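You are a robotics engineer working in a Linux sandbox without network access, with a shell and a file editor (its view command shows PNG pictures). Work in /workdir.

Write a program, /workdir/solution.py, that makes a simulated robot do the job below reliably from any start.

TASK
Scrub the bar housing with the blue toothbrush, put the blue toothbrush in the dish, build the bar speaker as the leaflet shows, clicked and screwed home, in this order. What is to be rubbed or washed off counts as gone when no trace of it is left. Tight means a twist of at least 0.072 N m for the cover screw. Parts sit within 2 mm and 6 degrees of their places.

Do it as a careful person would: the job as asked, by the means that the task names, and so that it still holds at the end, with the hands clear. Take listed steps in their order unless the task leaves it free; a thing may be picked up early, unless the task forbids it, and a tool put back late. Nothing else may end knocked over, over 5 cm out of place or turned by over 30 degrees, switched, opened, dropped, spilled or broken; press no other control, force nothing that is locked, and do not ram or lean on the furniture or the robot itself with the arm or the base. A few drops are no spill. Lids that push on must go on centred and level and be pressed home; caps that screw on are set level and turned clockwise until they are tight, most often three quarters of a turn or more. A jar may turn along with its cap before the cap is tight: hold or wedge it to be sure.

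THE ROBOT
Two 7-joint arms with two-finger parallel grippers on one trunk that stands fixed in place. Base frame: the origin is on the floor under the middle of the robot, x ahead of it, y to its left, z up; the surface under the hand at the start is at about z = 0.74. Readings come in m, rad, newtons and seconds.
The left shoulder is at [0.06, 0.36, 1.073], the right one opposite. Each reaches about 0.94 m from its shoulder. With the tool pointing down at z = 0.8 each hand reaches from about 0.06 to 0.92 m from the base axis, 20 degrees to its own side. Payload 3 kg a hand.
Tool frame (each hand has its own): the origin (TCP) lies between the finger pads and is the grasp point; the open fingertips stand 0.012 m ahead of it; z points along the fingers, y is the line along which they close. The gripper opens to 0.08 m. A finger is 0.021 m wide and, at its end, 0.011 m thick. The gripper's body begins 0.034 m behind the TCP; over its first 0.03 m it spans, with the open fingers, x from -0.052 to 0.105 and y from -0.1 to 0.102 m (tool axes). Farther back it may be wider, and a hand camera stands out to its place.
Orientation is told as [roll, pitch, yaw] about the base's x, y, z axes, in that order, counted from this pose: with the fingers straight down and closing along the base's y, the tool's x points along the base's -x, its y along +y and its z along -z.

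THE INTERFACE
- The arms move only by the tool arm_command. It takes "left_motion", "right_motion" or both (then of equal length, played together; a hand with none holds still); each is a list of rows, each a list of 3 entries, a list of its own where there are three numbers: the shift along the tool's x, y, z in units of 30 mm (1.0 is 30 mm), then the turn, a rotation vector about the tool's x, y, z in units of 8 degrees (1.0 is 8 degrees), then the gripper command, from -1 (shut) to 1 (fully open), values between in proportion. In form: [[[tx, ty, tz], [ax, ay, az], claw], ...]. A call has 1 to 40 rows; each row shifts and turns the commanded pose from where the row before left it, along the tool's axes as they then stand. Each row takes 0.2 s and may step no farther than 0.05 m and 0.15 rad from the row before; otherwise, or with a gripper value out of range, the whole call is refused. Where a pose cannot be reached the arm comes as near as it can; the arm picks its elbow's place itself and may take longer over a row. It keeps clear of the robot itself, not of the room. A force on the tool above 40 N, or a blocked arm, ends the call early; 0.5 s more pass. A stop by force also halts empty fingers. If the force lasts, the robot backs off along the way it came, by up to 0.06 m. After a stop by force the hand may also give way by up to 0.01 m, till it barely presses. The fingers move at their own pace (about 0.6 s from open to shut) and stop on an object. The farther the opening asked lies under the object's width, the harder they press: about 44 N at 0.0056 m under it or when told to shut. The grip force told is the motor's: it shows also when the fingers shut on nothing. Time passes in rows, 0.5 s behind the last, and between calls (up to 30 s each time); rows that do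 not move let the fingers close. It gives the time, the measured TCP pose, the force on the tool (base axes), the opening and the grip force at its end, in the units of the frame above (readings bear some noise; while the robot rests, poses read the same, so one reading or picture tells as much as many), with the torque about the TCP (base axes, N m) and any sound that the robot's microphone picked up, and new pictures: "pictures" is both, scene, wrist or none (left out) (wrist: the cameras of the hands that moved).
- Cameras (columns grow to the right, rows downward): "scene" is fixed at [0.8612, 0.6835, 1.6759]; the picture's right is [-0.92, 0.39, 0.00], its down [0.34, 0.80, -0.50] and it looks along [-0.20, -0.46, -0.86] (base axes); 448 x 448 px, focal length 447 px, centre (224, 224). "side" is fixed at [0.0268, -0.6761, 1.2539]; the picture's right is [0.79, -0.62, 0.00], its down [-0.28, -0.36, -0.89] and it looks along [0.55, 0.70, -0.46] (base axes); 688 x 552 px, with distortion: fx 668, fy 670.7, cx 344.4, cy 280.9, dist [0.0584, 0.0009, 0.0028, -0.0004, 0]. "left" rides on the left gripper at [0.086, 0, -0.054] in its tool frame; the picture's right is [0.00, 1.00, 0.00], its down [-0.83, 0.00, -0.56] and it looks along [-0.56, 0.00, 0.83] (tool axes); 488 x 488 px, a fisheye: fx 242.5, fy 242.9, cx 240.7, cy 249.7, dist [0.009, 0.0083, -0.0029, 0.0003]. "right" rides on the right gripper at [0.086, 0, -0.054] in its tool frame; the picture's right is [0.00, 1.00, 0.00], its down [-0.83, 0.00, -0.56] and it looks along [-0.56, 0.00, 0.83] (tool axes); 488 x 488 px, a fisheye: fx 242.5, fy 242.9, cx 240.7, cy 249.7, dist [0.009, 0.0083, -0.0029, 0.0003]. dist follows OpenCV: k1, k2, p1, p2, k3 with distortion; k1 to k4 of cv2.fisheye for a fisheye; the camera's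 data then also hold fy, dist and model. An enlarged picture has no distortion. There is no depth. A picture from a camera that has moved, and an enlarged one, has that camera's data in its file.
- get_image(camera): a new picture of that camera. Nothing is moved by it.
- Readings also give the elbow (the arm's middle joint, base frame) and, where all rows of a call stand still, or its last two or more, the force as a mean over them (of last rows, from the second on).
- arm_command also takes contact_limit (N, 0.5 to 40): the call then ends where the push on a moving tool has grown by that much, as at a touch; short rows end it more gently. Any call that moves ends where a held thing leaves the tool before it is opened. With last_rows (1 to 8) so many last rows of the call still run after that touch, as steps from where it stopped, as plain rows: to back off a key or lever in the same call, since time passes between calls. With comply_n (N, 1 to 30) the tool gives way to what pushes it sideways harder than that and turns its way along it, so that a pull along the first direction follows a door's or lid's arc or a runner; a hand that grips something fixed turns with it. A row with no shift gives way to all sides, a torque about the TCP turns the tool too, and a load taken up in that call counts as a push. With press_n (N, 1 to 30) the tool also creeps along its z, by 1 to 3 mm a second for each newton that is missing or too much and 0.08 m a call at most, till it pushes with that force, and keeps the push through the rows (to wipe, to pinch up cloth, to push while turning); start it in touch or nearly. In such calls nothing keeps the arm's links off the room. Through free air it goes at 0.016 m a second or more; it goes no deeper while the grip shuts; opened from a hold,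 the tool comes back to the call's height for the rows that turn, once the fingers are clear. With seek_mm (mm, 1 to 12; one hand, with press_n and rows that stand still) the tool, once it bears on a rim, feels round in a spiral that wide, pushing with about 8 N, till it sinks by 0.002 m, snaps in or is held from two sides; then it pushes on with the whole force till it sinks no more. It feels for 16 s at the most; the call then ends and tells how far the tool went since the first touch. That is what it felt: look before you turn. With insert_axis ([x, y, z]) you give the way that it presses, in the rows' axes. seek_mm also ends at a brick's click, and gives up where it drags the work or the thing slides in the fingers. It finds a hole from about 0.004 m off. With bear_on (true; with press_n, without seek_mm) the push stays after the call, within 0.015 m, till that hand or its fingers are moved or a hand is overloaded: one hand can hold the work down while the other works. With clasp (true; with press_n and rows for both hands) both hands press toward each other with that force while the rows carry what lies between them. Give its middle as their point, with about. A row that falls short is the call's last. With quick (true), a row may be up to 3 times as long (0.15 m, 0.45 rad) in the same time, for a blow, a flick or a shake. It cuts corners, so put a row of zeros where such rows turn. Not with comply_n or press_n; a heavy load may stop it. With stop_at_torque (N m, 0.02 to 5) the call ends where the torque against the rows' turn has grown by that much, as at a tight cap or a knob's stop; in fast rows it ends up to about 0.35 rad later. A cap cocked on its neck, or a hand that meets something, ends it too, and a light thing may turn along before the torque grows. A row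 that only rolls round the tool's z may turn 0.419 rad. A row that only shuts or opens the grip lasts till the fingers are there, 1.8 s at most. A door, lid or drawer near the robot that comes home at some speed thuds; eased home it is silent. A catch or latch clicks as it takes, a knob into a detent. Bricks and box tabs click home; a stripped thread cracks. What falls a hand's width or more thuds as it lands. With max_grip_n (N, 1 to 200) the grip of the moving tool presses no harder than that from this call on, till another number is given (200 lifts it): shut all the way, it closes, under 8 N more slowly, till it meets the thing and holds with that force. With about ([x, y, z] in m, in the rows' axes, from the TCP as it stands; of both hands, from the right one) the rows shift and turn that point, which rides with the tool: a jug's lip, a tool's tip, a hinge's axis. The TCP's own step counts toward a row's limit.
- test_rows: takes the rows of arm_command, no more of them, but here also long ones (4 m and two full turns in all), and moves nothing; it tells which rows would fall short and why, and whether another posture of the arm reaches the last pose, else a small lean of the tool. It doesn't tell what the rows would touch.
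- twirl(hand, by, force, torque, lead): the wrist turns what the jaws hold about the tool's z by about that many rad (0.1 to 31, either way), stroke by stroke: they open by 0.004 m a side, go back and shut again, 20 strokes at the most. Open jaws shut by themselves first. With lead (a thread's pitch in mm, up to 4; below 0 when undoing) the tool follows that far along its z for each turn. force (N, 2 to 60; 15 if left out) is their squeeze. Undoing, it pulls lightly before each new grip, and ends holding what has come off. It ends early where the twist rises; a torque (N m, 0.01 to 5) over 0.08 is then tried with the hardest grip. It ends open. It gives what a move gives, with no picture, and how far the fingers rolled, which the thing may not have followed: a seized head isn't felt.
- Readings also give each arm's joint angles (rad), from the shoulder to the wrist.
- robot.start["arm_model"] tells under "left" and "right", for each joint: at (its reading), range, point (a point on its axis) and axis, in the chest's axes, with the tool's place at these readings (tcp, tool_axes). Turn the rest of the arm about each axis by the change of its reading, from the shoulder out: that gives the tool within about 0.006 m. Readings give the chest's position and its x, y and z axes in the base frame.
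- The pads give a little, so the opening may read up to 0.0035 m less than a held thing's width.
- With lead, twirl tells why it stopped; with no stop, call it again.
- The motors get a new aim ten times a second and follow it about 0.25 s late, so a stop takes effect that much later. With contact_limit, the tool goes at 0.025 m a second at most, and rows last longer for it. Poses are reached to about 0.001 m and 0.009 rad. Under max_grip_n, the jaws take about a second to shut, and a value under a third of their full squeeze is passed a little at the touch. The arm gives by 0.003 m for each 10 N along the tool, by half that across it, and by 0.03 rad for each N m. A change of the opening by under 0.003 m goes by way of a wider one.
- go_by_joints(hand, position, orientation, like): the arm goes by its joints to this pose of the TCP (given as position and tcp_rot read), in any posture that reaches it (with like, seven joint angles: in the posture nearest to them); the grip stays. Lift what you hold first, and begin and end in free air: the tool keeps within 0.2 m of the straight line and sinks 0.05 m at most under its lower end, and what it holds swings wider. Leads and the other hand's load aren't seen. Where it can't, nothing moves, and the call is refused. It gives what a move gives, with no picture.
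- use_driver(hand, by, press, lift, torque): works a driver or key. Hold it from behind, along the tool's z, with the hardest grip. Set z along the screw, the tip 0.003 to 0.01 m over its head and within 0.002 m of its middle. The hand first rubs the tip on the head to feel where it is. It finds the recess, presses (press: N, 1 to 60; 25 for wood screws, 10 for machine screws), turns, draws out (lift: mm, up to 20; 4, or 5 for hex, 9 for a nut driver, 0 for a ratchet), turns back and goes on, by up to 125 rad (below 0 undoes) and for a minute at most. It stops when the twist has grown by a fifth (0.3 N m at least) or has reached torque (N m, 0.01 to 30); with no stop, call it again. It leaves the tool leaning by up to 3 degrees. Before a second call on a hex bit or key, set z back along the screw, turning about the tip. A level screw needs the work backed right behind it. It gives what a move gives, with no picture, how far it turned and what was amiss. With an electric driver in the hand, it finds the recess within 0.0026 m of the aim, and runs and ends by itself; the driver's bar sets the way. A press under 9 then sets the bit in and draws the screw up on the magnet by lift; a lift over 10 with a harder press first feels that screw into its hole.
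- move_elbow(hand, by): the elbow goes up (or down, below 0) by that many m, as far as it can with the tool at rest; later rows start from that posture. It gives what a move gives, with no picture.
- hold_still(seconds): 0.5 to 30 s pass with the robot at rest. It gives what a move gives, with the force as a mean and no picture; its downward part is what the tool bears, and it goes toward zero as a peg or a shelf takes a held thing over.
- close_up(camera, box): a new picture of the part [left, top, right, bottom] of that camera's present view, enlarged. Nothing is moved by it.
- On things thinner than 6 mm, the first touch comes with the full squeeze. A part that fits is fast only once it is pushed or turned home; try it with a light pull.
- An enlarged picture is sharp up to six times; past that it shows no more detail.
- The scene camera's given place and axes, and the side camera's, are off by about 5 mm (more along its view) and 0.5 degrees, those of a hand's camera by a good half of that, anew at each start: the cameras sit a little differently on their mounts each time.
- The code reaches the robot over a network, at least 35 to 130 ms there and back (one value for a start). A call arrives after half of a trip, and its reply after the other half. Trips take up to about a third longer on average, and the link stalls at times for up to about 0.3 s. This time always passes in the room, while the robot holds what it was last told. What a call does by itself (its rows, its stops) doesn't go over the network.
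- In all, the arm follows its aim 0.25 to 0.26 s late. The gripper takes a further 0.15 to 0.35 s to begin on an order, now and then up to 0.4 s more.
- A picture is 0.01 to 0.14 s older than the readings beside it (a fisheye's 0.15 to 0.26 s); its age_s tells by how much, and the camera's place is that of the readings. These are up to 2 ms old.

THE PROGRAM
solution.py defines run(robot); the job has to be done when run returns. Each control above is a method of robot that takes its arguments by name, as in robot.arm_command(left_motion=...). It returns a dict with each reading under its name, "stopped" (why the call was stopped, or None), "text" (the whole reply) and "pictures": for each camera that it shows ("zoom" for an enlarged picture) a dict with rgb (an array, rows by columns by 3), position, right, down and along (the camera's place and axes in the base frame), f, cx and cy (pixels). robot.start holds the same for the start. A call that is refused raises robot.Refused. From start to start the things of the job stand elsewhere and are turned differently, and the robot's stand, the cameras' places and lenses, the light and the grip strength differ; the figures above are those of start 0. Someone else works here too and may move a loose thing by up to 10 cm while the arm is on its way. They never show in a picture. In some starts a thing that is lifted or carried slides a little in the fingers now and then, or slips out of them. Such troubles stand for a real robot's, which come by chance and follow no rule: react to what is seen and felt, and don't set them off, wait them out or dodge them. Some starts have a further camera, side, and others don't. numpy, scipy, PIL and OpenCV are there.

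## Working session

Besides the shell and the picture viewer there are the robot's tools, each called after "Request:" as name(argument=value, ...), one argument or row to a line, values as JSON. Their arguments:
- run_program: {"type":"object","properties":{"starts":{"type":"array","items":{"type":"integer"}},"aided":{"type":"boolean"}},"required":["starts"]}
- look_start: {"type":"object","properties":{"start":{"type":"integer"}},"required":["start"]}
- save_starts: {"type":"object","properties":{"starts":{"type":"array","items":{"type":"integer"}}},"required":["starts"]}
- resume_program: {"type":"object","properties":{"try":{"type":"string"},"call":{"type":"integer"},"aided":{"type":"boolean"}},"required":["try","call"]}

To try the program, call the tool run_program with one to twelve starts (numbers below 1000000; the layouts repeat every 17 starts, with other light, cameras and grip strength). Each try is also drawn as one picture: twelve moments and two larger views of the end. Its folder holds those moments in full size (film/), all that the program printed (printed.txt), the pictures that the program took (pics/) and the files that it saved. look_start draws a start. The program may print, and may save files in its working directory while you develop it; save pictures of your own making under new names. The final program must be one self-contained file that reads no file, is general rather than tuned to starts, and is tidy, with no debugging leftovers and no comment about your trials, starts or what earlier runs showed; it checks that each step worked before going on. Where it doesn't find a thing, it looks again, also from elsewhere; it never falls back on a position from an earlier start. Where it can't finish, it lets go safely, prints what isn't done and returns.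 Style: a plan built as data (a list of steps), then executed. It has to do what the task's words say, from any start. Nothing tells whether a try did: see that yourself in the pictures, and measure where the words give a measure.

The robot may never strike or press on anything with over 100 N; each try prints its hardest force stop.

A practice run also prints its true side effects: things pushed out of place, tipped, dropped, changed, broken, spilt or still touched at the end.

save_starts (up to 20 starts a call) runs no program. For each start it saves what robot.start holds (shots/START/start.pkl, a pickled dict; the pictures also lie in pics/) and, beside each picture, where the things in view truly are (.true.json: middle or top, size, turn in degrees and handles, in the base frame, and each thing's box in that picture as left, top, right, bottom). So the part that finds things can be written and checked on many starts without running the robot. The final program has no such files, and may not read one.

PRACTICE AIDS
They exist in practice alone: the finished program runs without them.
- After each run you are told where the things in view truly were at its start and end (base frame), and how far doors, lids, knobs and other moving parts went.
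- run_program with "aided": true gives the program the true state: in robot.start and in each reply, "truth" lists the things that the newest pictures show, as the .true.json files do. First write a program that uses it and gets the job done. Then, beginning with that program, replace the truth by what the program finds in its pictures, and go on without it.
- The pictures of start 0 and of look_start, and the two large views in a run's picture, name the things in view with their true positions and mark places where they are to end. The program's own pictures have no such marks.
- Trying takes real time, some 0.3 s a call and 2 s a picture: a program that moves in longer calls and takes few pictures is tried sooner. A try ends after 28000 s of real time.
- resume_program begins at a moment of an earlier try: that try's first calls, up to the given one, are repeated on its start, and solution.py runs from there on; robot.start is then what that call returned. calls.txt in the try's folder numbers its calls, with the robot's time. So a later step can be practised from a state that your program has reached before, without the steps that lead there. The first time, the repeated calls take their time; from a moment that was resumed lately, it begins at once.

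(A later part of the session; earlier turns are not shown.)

View /workdir/runs/046_start14/film.png

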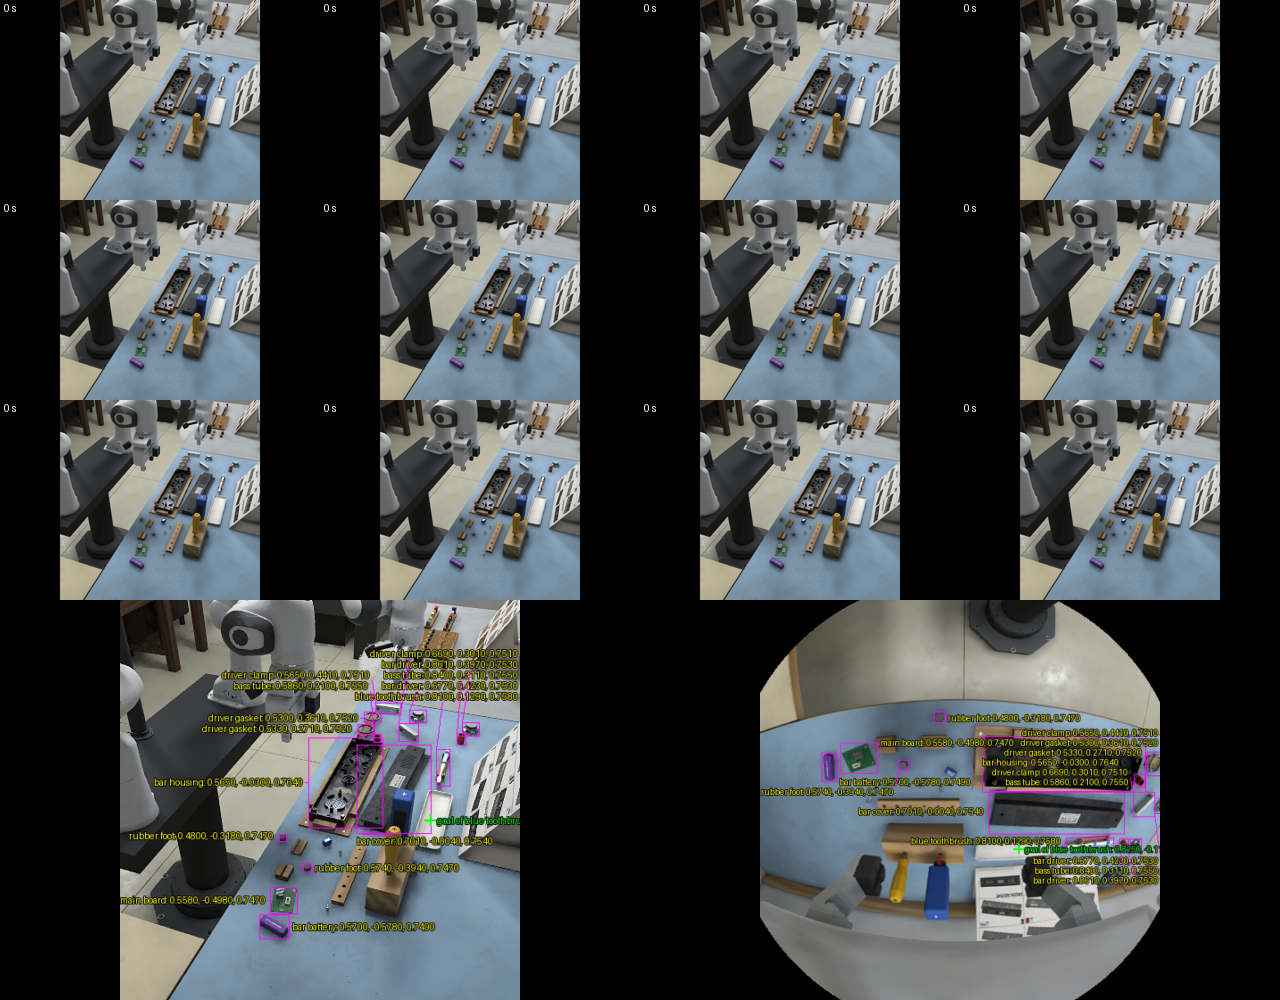

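```bash
cd /workdir; ls; wc -l src/*.py; cat dev/go; cat dev/build.sh; cat solution.py | head -30; ls runs | tail -5; nproc; free -g
```

```text
dev
pics
runs
shots
solution.py
src
start0
  180 src/1_geometry.py
  202 src/2_things.py
   53 src/3_relief.py
  428 src/4_vision.py
  194 src/5_arms.py
  142 src/6_plans.py
  340 src/7_bench.py
  267 src/8_job.py
 1806 total
#!/bin/bash
# go "wrap.run arguments": writes the dev stub ; go RUN STEP "more args": resume stub, prints try and call
bash /workdir/dev/build.sh
if [ $# -ge 2 ]; then d=$(ls -d /workdir/runs/$1*); f=$d/s$(printf %02d $2).pkl; a="state='$f',$3"
python3 -c "
import sys; sys.path.insert(0,'/workdir/dev'); import wrap,pickle; print('$(basename $d)','call',pickle.load(open('$f','rb'))[2])"
else a="$1"; python3 -c "import sys; sys.path.insert(0,'/workdir/dev'); import wrap"; fi
printf "import sys; sys.path.insert(0,'/workdir/dev')\nimport wrap\ndef run(robot): wrap.run(robot,$a)\n" > /workdir/solution.py
#!/bin/bash
# joins the source parts into dev/main.py
cd /workdir/src; python3 - <<'P'
import glob
open('/workdir/dev/main.py','w').write('\n\n'.join(open(f).read() for f in sorted(glob.glob('[0-9]_*.py'))))
P
import numpy as np, pickle
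from PIL import Image
def run(robot):
    H=[t for t in robot.start['truth'] if t['name']=='bar housing'][0]['centre']
    p=robot.start['pictures']['scene']; ims=[]; out=[]
    for dx,dy in [(.26,-.33),(.05,-.4),(-.03,-.12)]:
        d=np.array([H[0]+dx,H[1]+dy,.75])-np.array(p['position'])
        u=p['cx']+p['f']*d@p['right']/(d@p['along']); v=p['cy']+p['f']*d@p['down']/(d@p['along'])
        u,v=int(np.clip(u,45,403)),int(np.clip(v,45,403))
        z=robot.close_up(camera='scene',box=[u-45,v-45,u+45,v+45])['pictures']['zoom']; ims.append(z['rgb']); out.append(z)
    pickle.dump((H,out),open('scene.pkl','wb'))
    Image.fromarray(np.hstack(ims)).save('scene3.png'); print(p['position'])
045_start28
046_start11
046_start14
046_start16
046_start6
2
               total        used        free      shared  buff/cache   available
Mem:               3           0           3           0           0           3
Swap:              0           0           0
```

```bash
cd /workdir; cat src/1_geometry.py src/2_things.py
```

```text
"""Scrub the bar housing, put the toothbrush in the dish, and build the bar speaker.

Every thing has a model made of convex solids. The models serve to find the things in the pictures of the hand
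cameras, to measure their poses by their edges, and to keep the hands clear of them. The job is the list PLAN.
Lengths are in mm, angles in degrees and forces in N; poses are 4 x 4 matrices in the base frame.
"""
import re
from dataclasses import dataclass, field, replace
from functools import cache, cached_property
from itertools import combinations, product

import cv2
import numpy as np
from numpy.linalg import inv, norm
from scipy.spatial import ConvexHull
from scipy.spatial.transform import Rotation

TABLE = 740.0
UP = np.array([0.0, 0.0, 1.0])
CREASE = 40  # a sharper bend between two faces shows as a line


# ---------------------------------------------------------------------------------------------------------------------
# Geometry

def frame(position=(0, 0, 0), axes=np.eye(3)):
    result = np.eye(4)
    result[:3, :3], result[:3, 3] = axes, position
    return result


def pose(x=0, y=0, z=0, roll=0, pitch=0, yaw=0):
    return frame((x, y, z), Rotation.from_euler("xyz", [roll, pitch, yaw], degrees=True).as_matrix())


def carried(by, points):
    """Points of the frame `by`, told in its parent frame; `by` may be a stack of frames."""
    by = np.asarray(by)
    moved = np.asarray(points) @ np.swapaxes(by[..., :3, :3], -1, -2)
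    return moved + (by[:3, 3] if by.ndim == 2 else by[..., None, :3, 3])


def nudged(start, change):
    """A pose shifted by change[:3] and turned about its own origin by the rotation vector change[3:]."""
    change = np.array(change, float)
    result = np.tile(start, change.shape[:-1] + (1, 1))
    result[..., :3, :3] = Rotation.from_rotvec(change[..., 3:], degrees=True).as_matrix() @ start[:3, :3]
    result[..., :3, 3] += change[..., :3]
    return result


def change_between(start, end):
    turn = Rotation.from_matrix(end[:3, :3] @ start[:3, :3].T).as_rotvec(degrees=True)
    return np.r_[end[:3, 3] - start[:3, 3], turn]


def raised(start, height):
    return frame(UP * height) @ start


def unit(vectors):
    return vectors / np.maximum(norm(vectors, axis=-1, keepdims=True), 1e-9)


def angle_between(a, b):
    return np.degrees(np.arccos(np.clip((unit(a) * unit(b)).sum(-1), -1, 1)))


def lots(count, columns=1):
    """Evenly spread numbers between 0 and 1."""
    return np.arange(count)[:, None] * np.sqrt([2, 3, 5, 7, 11, 13][:columns]) % 1


class Solid:
    """A convex body of one colour: the hull of some points. An unlined one shows no creases."""

    def __init__(self, points, colour=None, lined=True):
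        hull = ConvexHull(np.array(points, float))
        self.colour, self.lined = colour, lined
        self.corners = hull.points[hull.vertices]
        self.triangles, self.normals = hull.points[hull.simplices], hull.equations[:, :3]
        self.planes, face = np.unique(hull.equations.round(5) + 0.0, axis=0, return_inverse=True)
        self.edges = np.array([[*np.delete(self.triangles[i], k, axis=0), self.normals[i], self.normals[j]]
                               for i, neighbours in enumerate(hull.neighbors) for k, j in enumerate(neighbours)
                               if j > i and face[i] != face[j]])
        self.edges = self.edges[lined | (angle_between(self.edges[:, 2], self.edges[:, 3]) < CREASE)]


def circle(radius, z, at=(0, 0), span=(0, 360)):
    steps = max(2, round((span[1] - span[0]) / (10 if radius > 12 else 20)))
    angles = np.radians(np.linspace(*span, steps + 1))
    radius = radius * (1 + (angles[1] - angles[0]) ** 2 / 10)
    return np.c_[at[0] + radius * np.cos(angles), at[1] + radius * np.sin(angles), np.full(steps + 1, z)]


def oblong(half, z, at=(0, 0), corner=0):
    """The closed outline of a level rectangle, with rounded corners if `corner` gives their radius."""
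    signs = [(1, 1), (-1, 1), (-1, -1), (1, -1)]
    centres = [np.add(at, np.multiply(sign, np.subtract(half, corner))) for sign in signs]
    points = np.vstack([circle(corner, z, centre, (90 * k, 90 * k + 90)) if corner else [[*centre, z]]
                        for k, centre in enumerate(centres)])
    return np.vstack([points, points[:1]])


def drum(radius, heights, colour, at=(0, 0), top_radius=None, lined=True):
    return Solid(np.vstack([circle(radius, heights[0], at), circle(top_radius or radius, heights[1], at)]),
                 colour, lined)


def block(half, heights, colour, at=(0, 0), corner=0, lined=True):
    return Solid(np.vstack([oblong(half, z, at, corner) for z in heights]), colour, lined)


def pillow(half, heights, rounding, colour):
    """A block with all its edges rounded."""
    return Solid(np.vstack([oblong(np.subtract(half, rounding * (1 - np.cos(angle))), z, corner=rounding * np.cos(angle))
                            for angle in np.radians([0, 28, 56, 84]) for sag in [rounding * (1 - np.sin(angle))]
                            for z in (heights[0] + sag, heights[1] - sag)]), colour)


def line(points, facing=UP):
    """A line drawn on a surface."""
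    return np.array([[a, b, facing, facing] for a, b in zip(points[:-1], points[1:])], float)


class Shape:
    """Solids and lines in one frame, with sample points along their edges and on their skin."""

    def __init__(self, *pieces):
        self.solids = [piece for piece in pieces if isinstance(piece, Solid)]
        self.lines = [piece for piece in pieces if not isinstance(piece, Solid)]
        self.corners = np.vstack([solid.corners for solid in self.solids])
        self.middle = (self.corners.min(0) + self.corners.max(0)) / 2
        self.radius = norm(self.corners - self.middle, axis=1).max()
        self.planes = np.vstack([solid.planes for solid in self.solids])
        self.firsts = np.cumsum([0] + [len(solid.planes) for solid in self.solids[:-1]])

    @cached_property
    def edges(self):
        """Per sample: point, direction, the normals of both sides, length, whether it is a crease, and a lot."""
        edges = np.vstack([solid.edges for solid in self.solids] + self.lines)
        lengths = norm(edges[:, 1] - edges[:, 0], axis=1)
        counts = np.ceil(lengths / 1.2).astype(int)
        share = np.concatenate([(np.arange(count) + 0.5) / count for count in counts if count])
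        start, end, left, right = np.repeat(edges, counts, axis=0).transpose(1, 0, 2)
        bend = angle_between(left, right)
        return (start + (end - start) * share[:, None], unit(end - start), left, right,
                np.repeat(lengths / np.maximum(counts, 1), counts), (bend > CREASE) | (bend < 0.01),
                lots(len(share))[:, 0])

    @cached_property
    def skin(self):
        """Per sample: point, normal and the number of its solid."""
        triangles = np.vstack([solid.triangles for solid in self.solids])
        areas = np.cumsum(norm(np.cross(triangles[:, 1] - triangles[:, 0], triangles[:, 2] - triangles[:, 0]), axis=1))
        lot = lots(900, 3)
        chosen = np.searchsorted(areas, lot[:, 0] * areas[-1])
        weights = np.diff(np.sort(lot[:, 1:], axis=1), prepend=0, append=1)
        points = (triangles[chosen] * weights[..., None]).sum(1)
        normals = np.vstack([solid.normals for solid in self.solids])[chosen]
        owner = np.repeat(np.arange(len(self.solids)), [len(solid.triangles) for solid in self.solids])[chosen]
        bare = self.gap(points + 0.05 * normals) > 0
        return points[bare], normals[bare], owner[bare]

    def gap(self, points):
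        return np.maximum.reduceat(points @ self.planes[:, :3].T + self.planes[:, 3], self.firsts, axis=-1).min(-1)

    def hides(self, points, eye):
        """Which of the points the shape hides from the eye."""
        rays = eye - points
        along = np.clip(((self.middle - points) * rays).sum(1) / (rays * rays).sum(1), 0, 1)
        result = norm(points + rays * along[:, None] - self.middle, axis=1) < self.radius
        if result.any():
            here = (points[result] @ self.planes[:, :3].T + self.planes[:, 3] + 0.15).astype(np.float32)
            rise = (self.planes[:, :3] @ eye + self.planes[:, 3] + 0.15).astype(np.float32) - here
            crossing = -here / np.where(rise == 0, 1e-9, rise)
            enters = np.maximum.reduceat(np.where(rise < 0, crossing, 0), self.firsts, axis=1)
            leaves = np.minimum.reduceat(np.where(rise < 0, 1, crossing), self.firsts, axis=1)
            result[result] = (np.maximum(enters, 0) < np.minimum(leaves, 1)).any(1)
        return result
# ---------------------------------------------------------------------------------------------------------------------
# The things. Each stands upright on z = 0 of its frame, turned as it belongs in the housing, whose length is along y.

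# Ranges of red and blue against green and of brightness, as logarithms, with the mat's own taken off.
COLOURS = {
    "mat": [(-0.04, 0.05), (-0.04, 0.04), (-1.3, 0.5)],
    "tan": [(0.27, 0.44), (-0.54, -0.28), (-1.2, 0.3)],
    "dark": [(0.09, 0.25), (-0.16, -0.04), (-3.0, -0.55)],
    "grey": [(0.11, 0.18), (-0.12, -0.06), (-1.0, 0.05)],
    "white": [(0.10, 0.20), (-0.22, -0.09), (-0.4, 0.9)],
    "steel": [(0.07, 0.19), (-0.17, -0.04), (-1.0, 0.9)],
    "red": [(0.5, 1.7), (-0.35, 0.0), (-2.2, 0.2)],
    "green": [(-0.7, 0.0), (-0.66, -0.2), (-1.7, 0.2)],
    "purple": [(0.24, 0.7), (0.18, 0.8), (-1.5, 0.3)],
    "blue": [(-0.7, -0.03), (0.14, 0.8), (-1.7, 0.2)],
    "yellow": [(0.3, 0.5), (-1.5, -0.75), (-1.4, 0.2)],
}
SIGNS = (-1, 1)
QUARTERS = list(product(SIGNS, SIGNS))
ALONG_X, ALONG_Y, ANY_YAW = (90, 270), (0, 180), tuple(range(0, 360, 15))
SKEWS = (0, 12, -12, 24, -24, 36, -36)


@dataclass(eq=False)
class Grip:
    """How the pads take a thing from above: over which points, with which yaws, and how far down, best first."""
    tops: tuple
    width: float
    yaws: tuple
    bites: tuple
    tilts: tuple = (0, 10, -10, 20, -20, 30, -30, 38, -38, 45, -45, 51, -51)
    force: float = 200
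    skews: tuple = (0,)  # errors of yaw that the pads put right by turning the thing


@dataclass(eq=False)
class Kind:
    name: str
    shape: Shape
    turns: int = 1  # how many times in a full turn about its z it is the same; 24 stands for round
    grips: tuple = ()  # the best first
    rests: tuple = (pose(),)  # the ways in which it may lie
    least: float = 0.3  # the quality that a fit must have
    swing: float = None  # the most that it is turned, if only one of its ways round counts
    lookalikes: tuple = ()  # yaws at which it looks nearly the same


@dataclass(eq=False)
class Body:
    kind: Kind
    pose: np.ndarray
    views: tuple = ()  # the pictures that showed it where it now is

    @property
    def shape(self):
        return self.kind.shape

    @property
    def middle(self):
        return carried(self.pose, self.shape.middle)

    @property
    def corners(self):
        return carried(self.pose, self.shape.corners)

    def gap(self, points):
        return self.shape.gap(carried(inv(self.pose), points))

    def hides(self, points, eye):
        back = inv(self.pose)
        return self.shape.hides(carried(back, points), carried(back, eye))


SCREW_PLACES = [(38.5 * i, 181 * j) for i, j in QUARTERS]
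BOARD_PINS = [(0, -29), (-19, 29), (19, 29)]
FLOOR, RIM = 12.5, 35.0


def housing_shape():
    pieces = [block((47.8, 199.7), (9, FLOOR), "dark", lined=False), line(oblong((45.4, 197.3), FLOOR)),
              line(oblong((47.8, 199.7), RIM)), line(oblong((45.4, 197.3), RIM)),
              drum(20.7, (FLOOR, 19), "dark"), *(line(circle(radius, 19)) for radius in (18.7, 12.4, 10.5))]
    for side in SIGNS:
        pieces += [block((1.2, 199.7), (9, RIM), "dark", (46.6 * side, 0), lined=False),
                   block((47.8, 1.2), (9, RIM), "dark", (0, 198.5 * side), lined=False),
                   drum(7.5, (FLOOR, 22.5), "dark", (0, 181 * side), 6.7), line(circle(5.45, 22.5, (0, 181 * side))),
                   block((1.25, 12), (11, 21), "dark", (34.15 * side, 56))]
    for i, j in QUARTERS:
        post = (0, 118 * j + 36 * i)
        rib = [circle(radius, 24.4, span=(25, 65)) * (i, j, 1) for radius in (31.1, 33)]
        pieces += [drum(4.9, (11, 30.8), "dark", post), drum(2.45, (30.8, 39), "dark", post),
                   block((5.85, 1.25), (11, 21), "dark", (29.55 * i, 56 + 13.3 * j))]
        for seat in (np.array([0, 118 * side, 0]) for side in SIGNS):
            pieces += [Solid(np.vstack([*rib, *(arc * (1, 1, 0.5) for arc in rib)]) + seat, "dark", lined=False),
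                       line(np.vstack([rib[0], rib[1][::-1], rib[0][:1]]) + seat)]
    for at in SCREW_PLACES:
        pieces += [drum(5.45, (11, RIM), "dark", at), line(circle(2.65, RIM, at))]
    for at in BOARD_PINS:
        pieces += [drum(3.3, (11, 25.6), "dark", at), drum(1.55, (25.6, 31.2), "dark", at)]
    return Shape(*pieces)


def driver_shape():
    window = np.vstack([circle(25.15, 8.5, span=(-25, 25)), circle(19.6, 10.6, span=(-25, 25))[::-1]])
    windows = [carried(pose(yaw=yaw), window) for yaw in (0, 90, 180, 270)]
    return Shape(drum(28.95, (2.95, 3.15), "white"), drum(24.9, (0, 8.2), "steel", lined=False),
                 drum(25, (8.2, 10.4), "steel", top_radius=19.3, lined=False),
                 *(Solid(np.vstack([corners, corners - 0.2 * UP]), "dark") for corners in windows),
                 drum(17.95, (10.4, 16.3), "steel", lined=False), drum(17.95, (16.3, 23.6), "dark", lined=False),
                 drum(16.65, (23.6, 25.85), "white"), block((1.2, 9.2), (10.8, 16.85), "white", (22.8, 0)))


def brush_shape():
    """The brush lies along y with its head at -y and its bristles down; its axis is at z = 12."""
    profile = [(-62, 2.7, 2.3), (-42, 2.7, 2.4), (-20, 4.2, 3.5), (2, 6.4, 5.4), (16, 6.3, 5.4), (28, 5.6, 4.6),
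               (58, 6.6, 5.6), (78, 6.3, 5.4), (88, 4.8, 4.0), (95.5, 1.5, 1.2)]
    rings = [circle(1, 0)[:, [0, 2, 1]] * (wide, 0, high) + (0, y, 12) for y, wide, high in profile]
    head = [(side * x, y, z) for side in SIGNS for z in (9.6, 14.2)
            for x, y in [(2.7, -61), (6.2, -69), (6.2, -89.5), (3.7, -93.5)]]
    return Shape(*(Solid(np.vstack(pair), "blue" if k in (3, 6) else "white", lined=False)
                   for k, pair in enumerate(zip(rings, rings[1:]))),
                 Solid(head, "white"), block((5, 11.5), (0, 9.6), "steel", (0, -80)))


def electric_driver_shape():
    """The bit's tip is at z = 0."""
    arm = [(5.1, 1.15), (1.15, 1.15), (1.15, 5.1)]
    cross = [(i * x, j * y, 220) for i, j in [(1, 1), (-1, 1), (-1, -1), (1, -1)] for x, y in arm[::i * j]]
    panel = oblong((13.2, 36.6), 0, (0, 152.6))[:, [0, 2, 1]]
    return Shape(pillow((20.65, 20.65), (112, 220), 5, "blue"), line(cross + cross[:1]),
                 *(line(panel + (0, 20.7 * side, 0), (0, side, 0)) for side in SIGNS),
                 Solid(np.vstack([circle(14.2, 112), circle(14.2, 93), circle(7, 86)]), "dark", lined=False),
                 Solid(np.vstack([circle(3.3, 86), circle(3.3, 7), circle(0.8, 0)]), lined=False),
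                 block((9, 4), (98.2, 106.2), "red", (-22, 0)))


HOUSING = Kind("housing", housing_shape(), least=0.2)
NEST = Kind("nest", Shape(
    block((67.8, 221.8), (0, 7.2), "tan"), *(block((8, 149.7), (7.2, 21.4), "tan", (57.7 * side, 0)) for side in SIGNS),
    *(block((29.7, 9), (7.2, 21.4), "tan", (0, 210.9 * side)) for side in SIGNS)))
FULL_NEST = Kind("housing in its nest", Shape(
    *NEST.shape.solids, block((47.8, 199.7), (7.2, RIM), "dark", lined=False), line(oblong((47.8, 199.7), RIM))), 2)
BATTERY = Kind("battery", Shape(pillow((31.8, 11), (0, 18), 3, "purple")), 2,
               [Grip([(x, 0, 15) for x in (0, 16, -16, 22, -22)], 22, ALONG_Y, (8, 6, 4), skews=SKEWS),
                Grip([(0, 0, 15)], 63.6, ALONG_X, (8, 6, 4))])
GASKET = Kind("gasket", Shape(
    *(Solid(np.vstack([circle(radius, z, span=(start, start + 20)) for radius in (23.9, 29) for z in (0, 5)]), "grey",
            lined=False) for start in range(0, 360, 20)),
    *(line(circle(radius, z)) for radius in (23.5, 29) for z in (0, 5))), 24, [Grip([(0, 0, 5)], 58, ANY_YAW, (4.2,))])
DRIVER = Kind("driver", driver_shape(), 1, [Grip([(0, 0, 22.8)], 36, ANY_YAW, (8, 6))], lookalikes=(0, 90, 180, 270))
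BOARD = Kind("main board", Shape(
    block((25, 35), (0, 1.6), "green"), block((8, 9.75), (1.6, 14.8), "steel", (-9.1, 10)),
    block((5.1, 9.55), (1.6, 9), "white", (11, -8)), line(oblong((2.05, 6.6), 9, (11, -8))),
    *(line(circle(radius, 1.6, at)) for at in BOARD_PINS for radius in (2, 3.15))), 1,
    [Grip([(-9.1, 13, 14.8), (-9.1, 10, 14.8)], 16, ALONG_X, (9, 6.5, 4.5)),
     Grip([(-9.1, 10, 14.8)], 19.5, ALONG_Y, (9, 6.5, 4.5))])
PLUG = Kind("blue plug", Shape(block((5.95, 10.95), (6, 19.4), "blue"), block((1.8, 6), (0, 6), None),
                               block((3.9, 7), (19.4, 19.6), None)), 2,
            [Grip([(0, 0, 19.4)], width, yaws, (10, 7), skews=SKEWS[:5]) for width, yaws in [(22, ALONG_Y), (12, ALONG_X)]],
            rests=(pose(), pose(pitch=90)))
CLAMP = Kind("clamp", Shape(block((7.9, 43), (13.8, 21.8), "white"),
                            *(drum(6.1, (0, 13.8), "steel", (0, 36 * side)) for side in SIGNS)), 2,
             [Grip([(0, y, 21.8) for y in (0, 15, -15)], 16, ALONG_X, (7, 5), skews=SKEWS)])
TUBE = Kind("bass tube", Shape(drum(11.45, (0, 31), "red"), line(circle(9.5, 31))), 24,
            [Grip([(0, 0, 31)], 23, ANY_YAW, (12, 8))], rests=(pose(), pose(roll=90)))
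COVER = Kind("cover", Shape(
    block((47.9, 200), (4.3, 6.7), "dark"), block((27.85, 200), (6.7, 27.3), "dark"),
    block((15, 30), (27.3, 27.4), "white"), block((45, 197), (0, 4.3), None, lined=False),
    *(line(circle(3.4, 6.7, at)) for at in SCREW_PLACES), *(line(circle(4.4, 27.3, (0, 181 * side))) for side in SIGNS),
    *(line(oblong((17, 1.28), 27.3, (0, side * y))) for side in SIGNS for y in range(75, 146, 7))), 1,
    [Grip([(0, 0, 27.3)], 55.7, ALONG_X, (15, 11))], swing=90)
FOOT = Kind("rubber foot", Shape(
    Solid(np.vstack([circle(8.9, 5.9), circle(8.9, 13.9), circle(7.95, 15.1)]), "grey"),
    Solid(np.vstack([circle(3.9, 5.9), circle(3.9, 0.8), circle(2.8, 0)]), "grey")), 24,
    [Grip([(0, 0, 14.5)], 18, ANY_YAW, (7.5, 5.5, 3.5))], rests=(pose(), pose(roll=90), pose(roll=44)))
SCREW = Kind("screw", Shape(Solid(np.vstack([circle(4.45, 9.7), circle(4.45, 12.7), circle(3.6, 13.8)]), "steel"),
                            drum(2.45, (0, 9.7), "steel"), line(circle(2.9, 13.8))), 24,
             [Grip([(0, 0, 13.8)], 9, ANY_YAW, (5, 3.8), force=20)], rests=(pose(), pose(roll=79)))
BRUSH = Kind("toothbrush", brush_shape(), 1, [Grip([(0, 22, 16)], 12.5, (270,), (13.5, 10), tilts=(-20, -12, -4))])
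DISH = Kind("dish", Shape(
    block((32, 117), (0, 4), "white", corner=11, lined=False), line(oblong((35, 120), 16, corner=14)),
    *(block((2, 110), (0, 16), "white", (33 * side, 0), lined=False) for side in SIGNS),
    *(block((28, 2), (0, 16), "white", (0, 118 * side), lined=False) for side in SIGNS)), 2)
ELECTRIC_DRIVER = Kind("electric driver", electric_driver_shape(), 1,
                       [Grip([(0, 0, 220)], 41.3, ALONG_X, (41,), tilts=(0,))])
TOOL_BLOCK = Kind("tool block", Shape(block((35, 95), (0, 70), "tan"),
                                      *(line(circle(4.8, 70, (0, 42 * side))) for side in SIGNS)), 2, least=0.18)
HAND_DRIVER = Kind("hand driver", Shape(Solid(np.vstack([circle(11, 84), circle(16, 175), circle(11, 191)]), "yellow"),
                                        drum(3.3, (0, 84), None)), 24)
LEAFLET = Kind("leaflet", Shape(Solid([(x, 210 * side, z) for side in SIGNS
                                       for x, z in [(0, 0), (150, 287), (150, 286), (0.5, 0)]], "white")), least=0.2, swing=25)

PALM = Kind("palm", Shape(block((22, 103), (-112, -34), None), block((12, 16), (-80, -42), None, at=(-39, 0))))
FINGER = Kind("finger", Shape(
    block((9, 6), (-5.5, 12), None, at=(0, 6)),
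    Solid([(x, y, z) for x in (-10.5, 10.5) for y, z in [(0, -5.5), (13, -5.5), (25, -21), (25, -34), (4, -34)]])))
MOUNT = frame((86, 0, -54), np.array([[0, 1, 0], [-0.8268, 0, -0.5625], [-0.5625, 0, 0.8268]]).T)
MOUNT_SPREAD = (2, 2, 4, 0.3, 0.3, 0.3)


def hand_bodies(tool, opening):
    return [Body(PALM, tool), *(Body(FINGER, tool @ pose(yaw=yaw) @ pose(y=opening / 2)) for yaw in (0, 180))]
```

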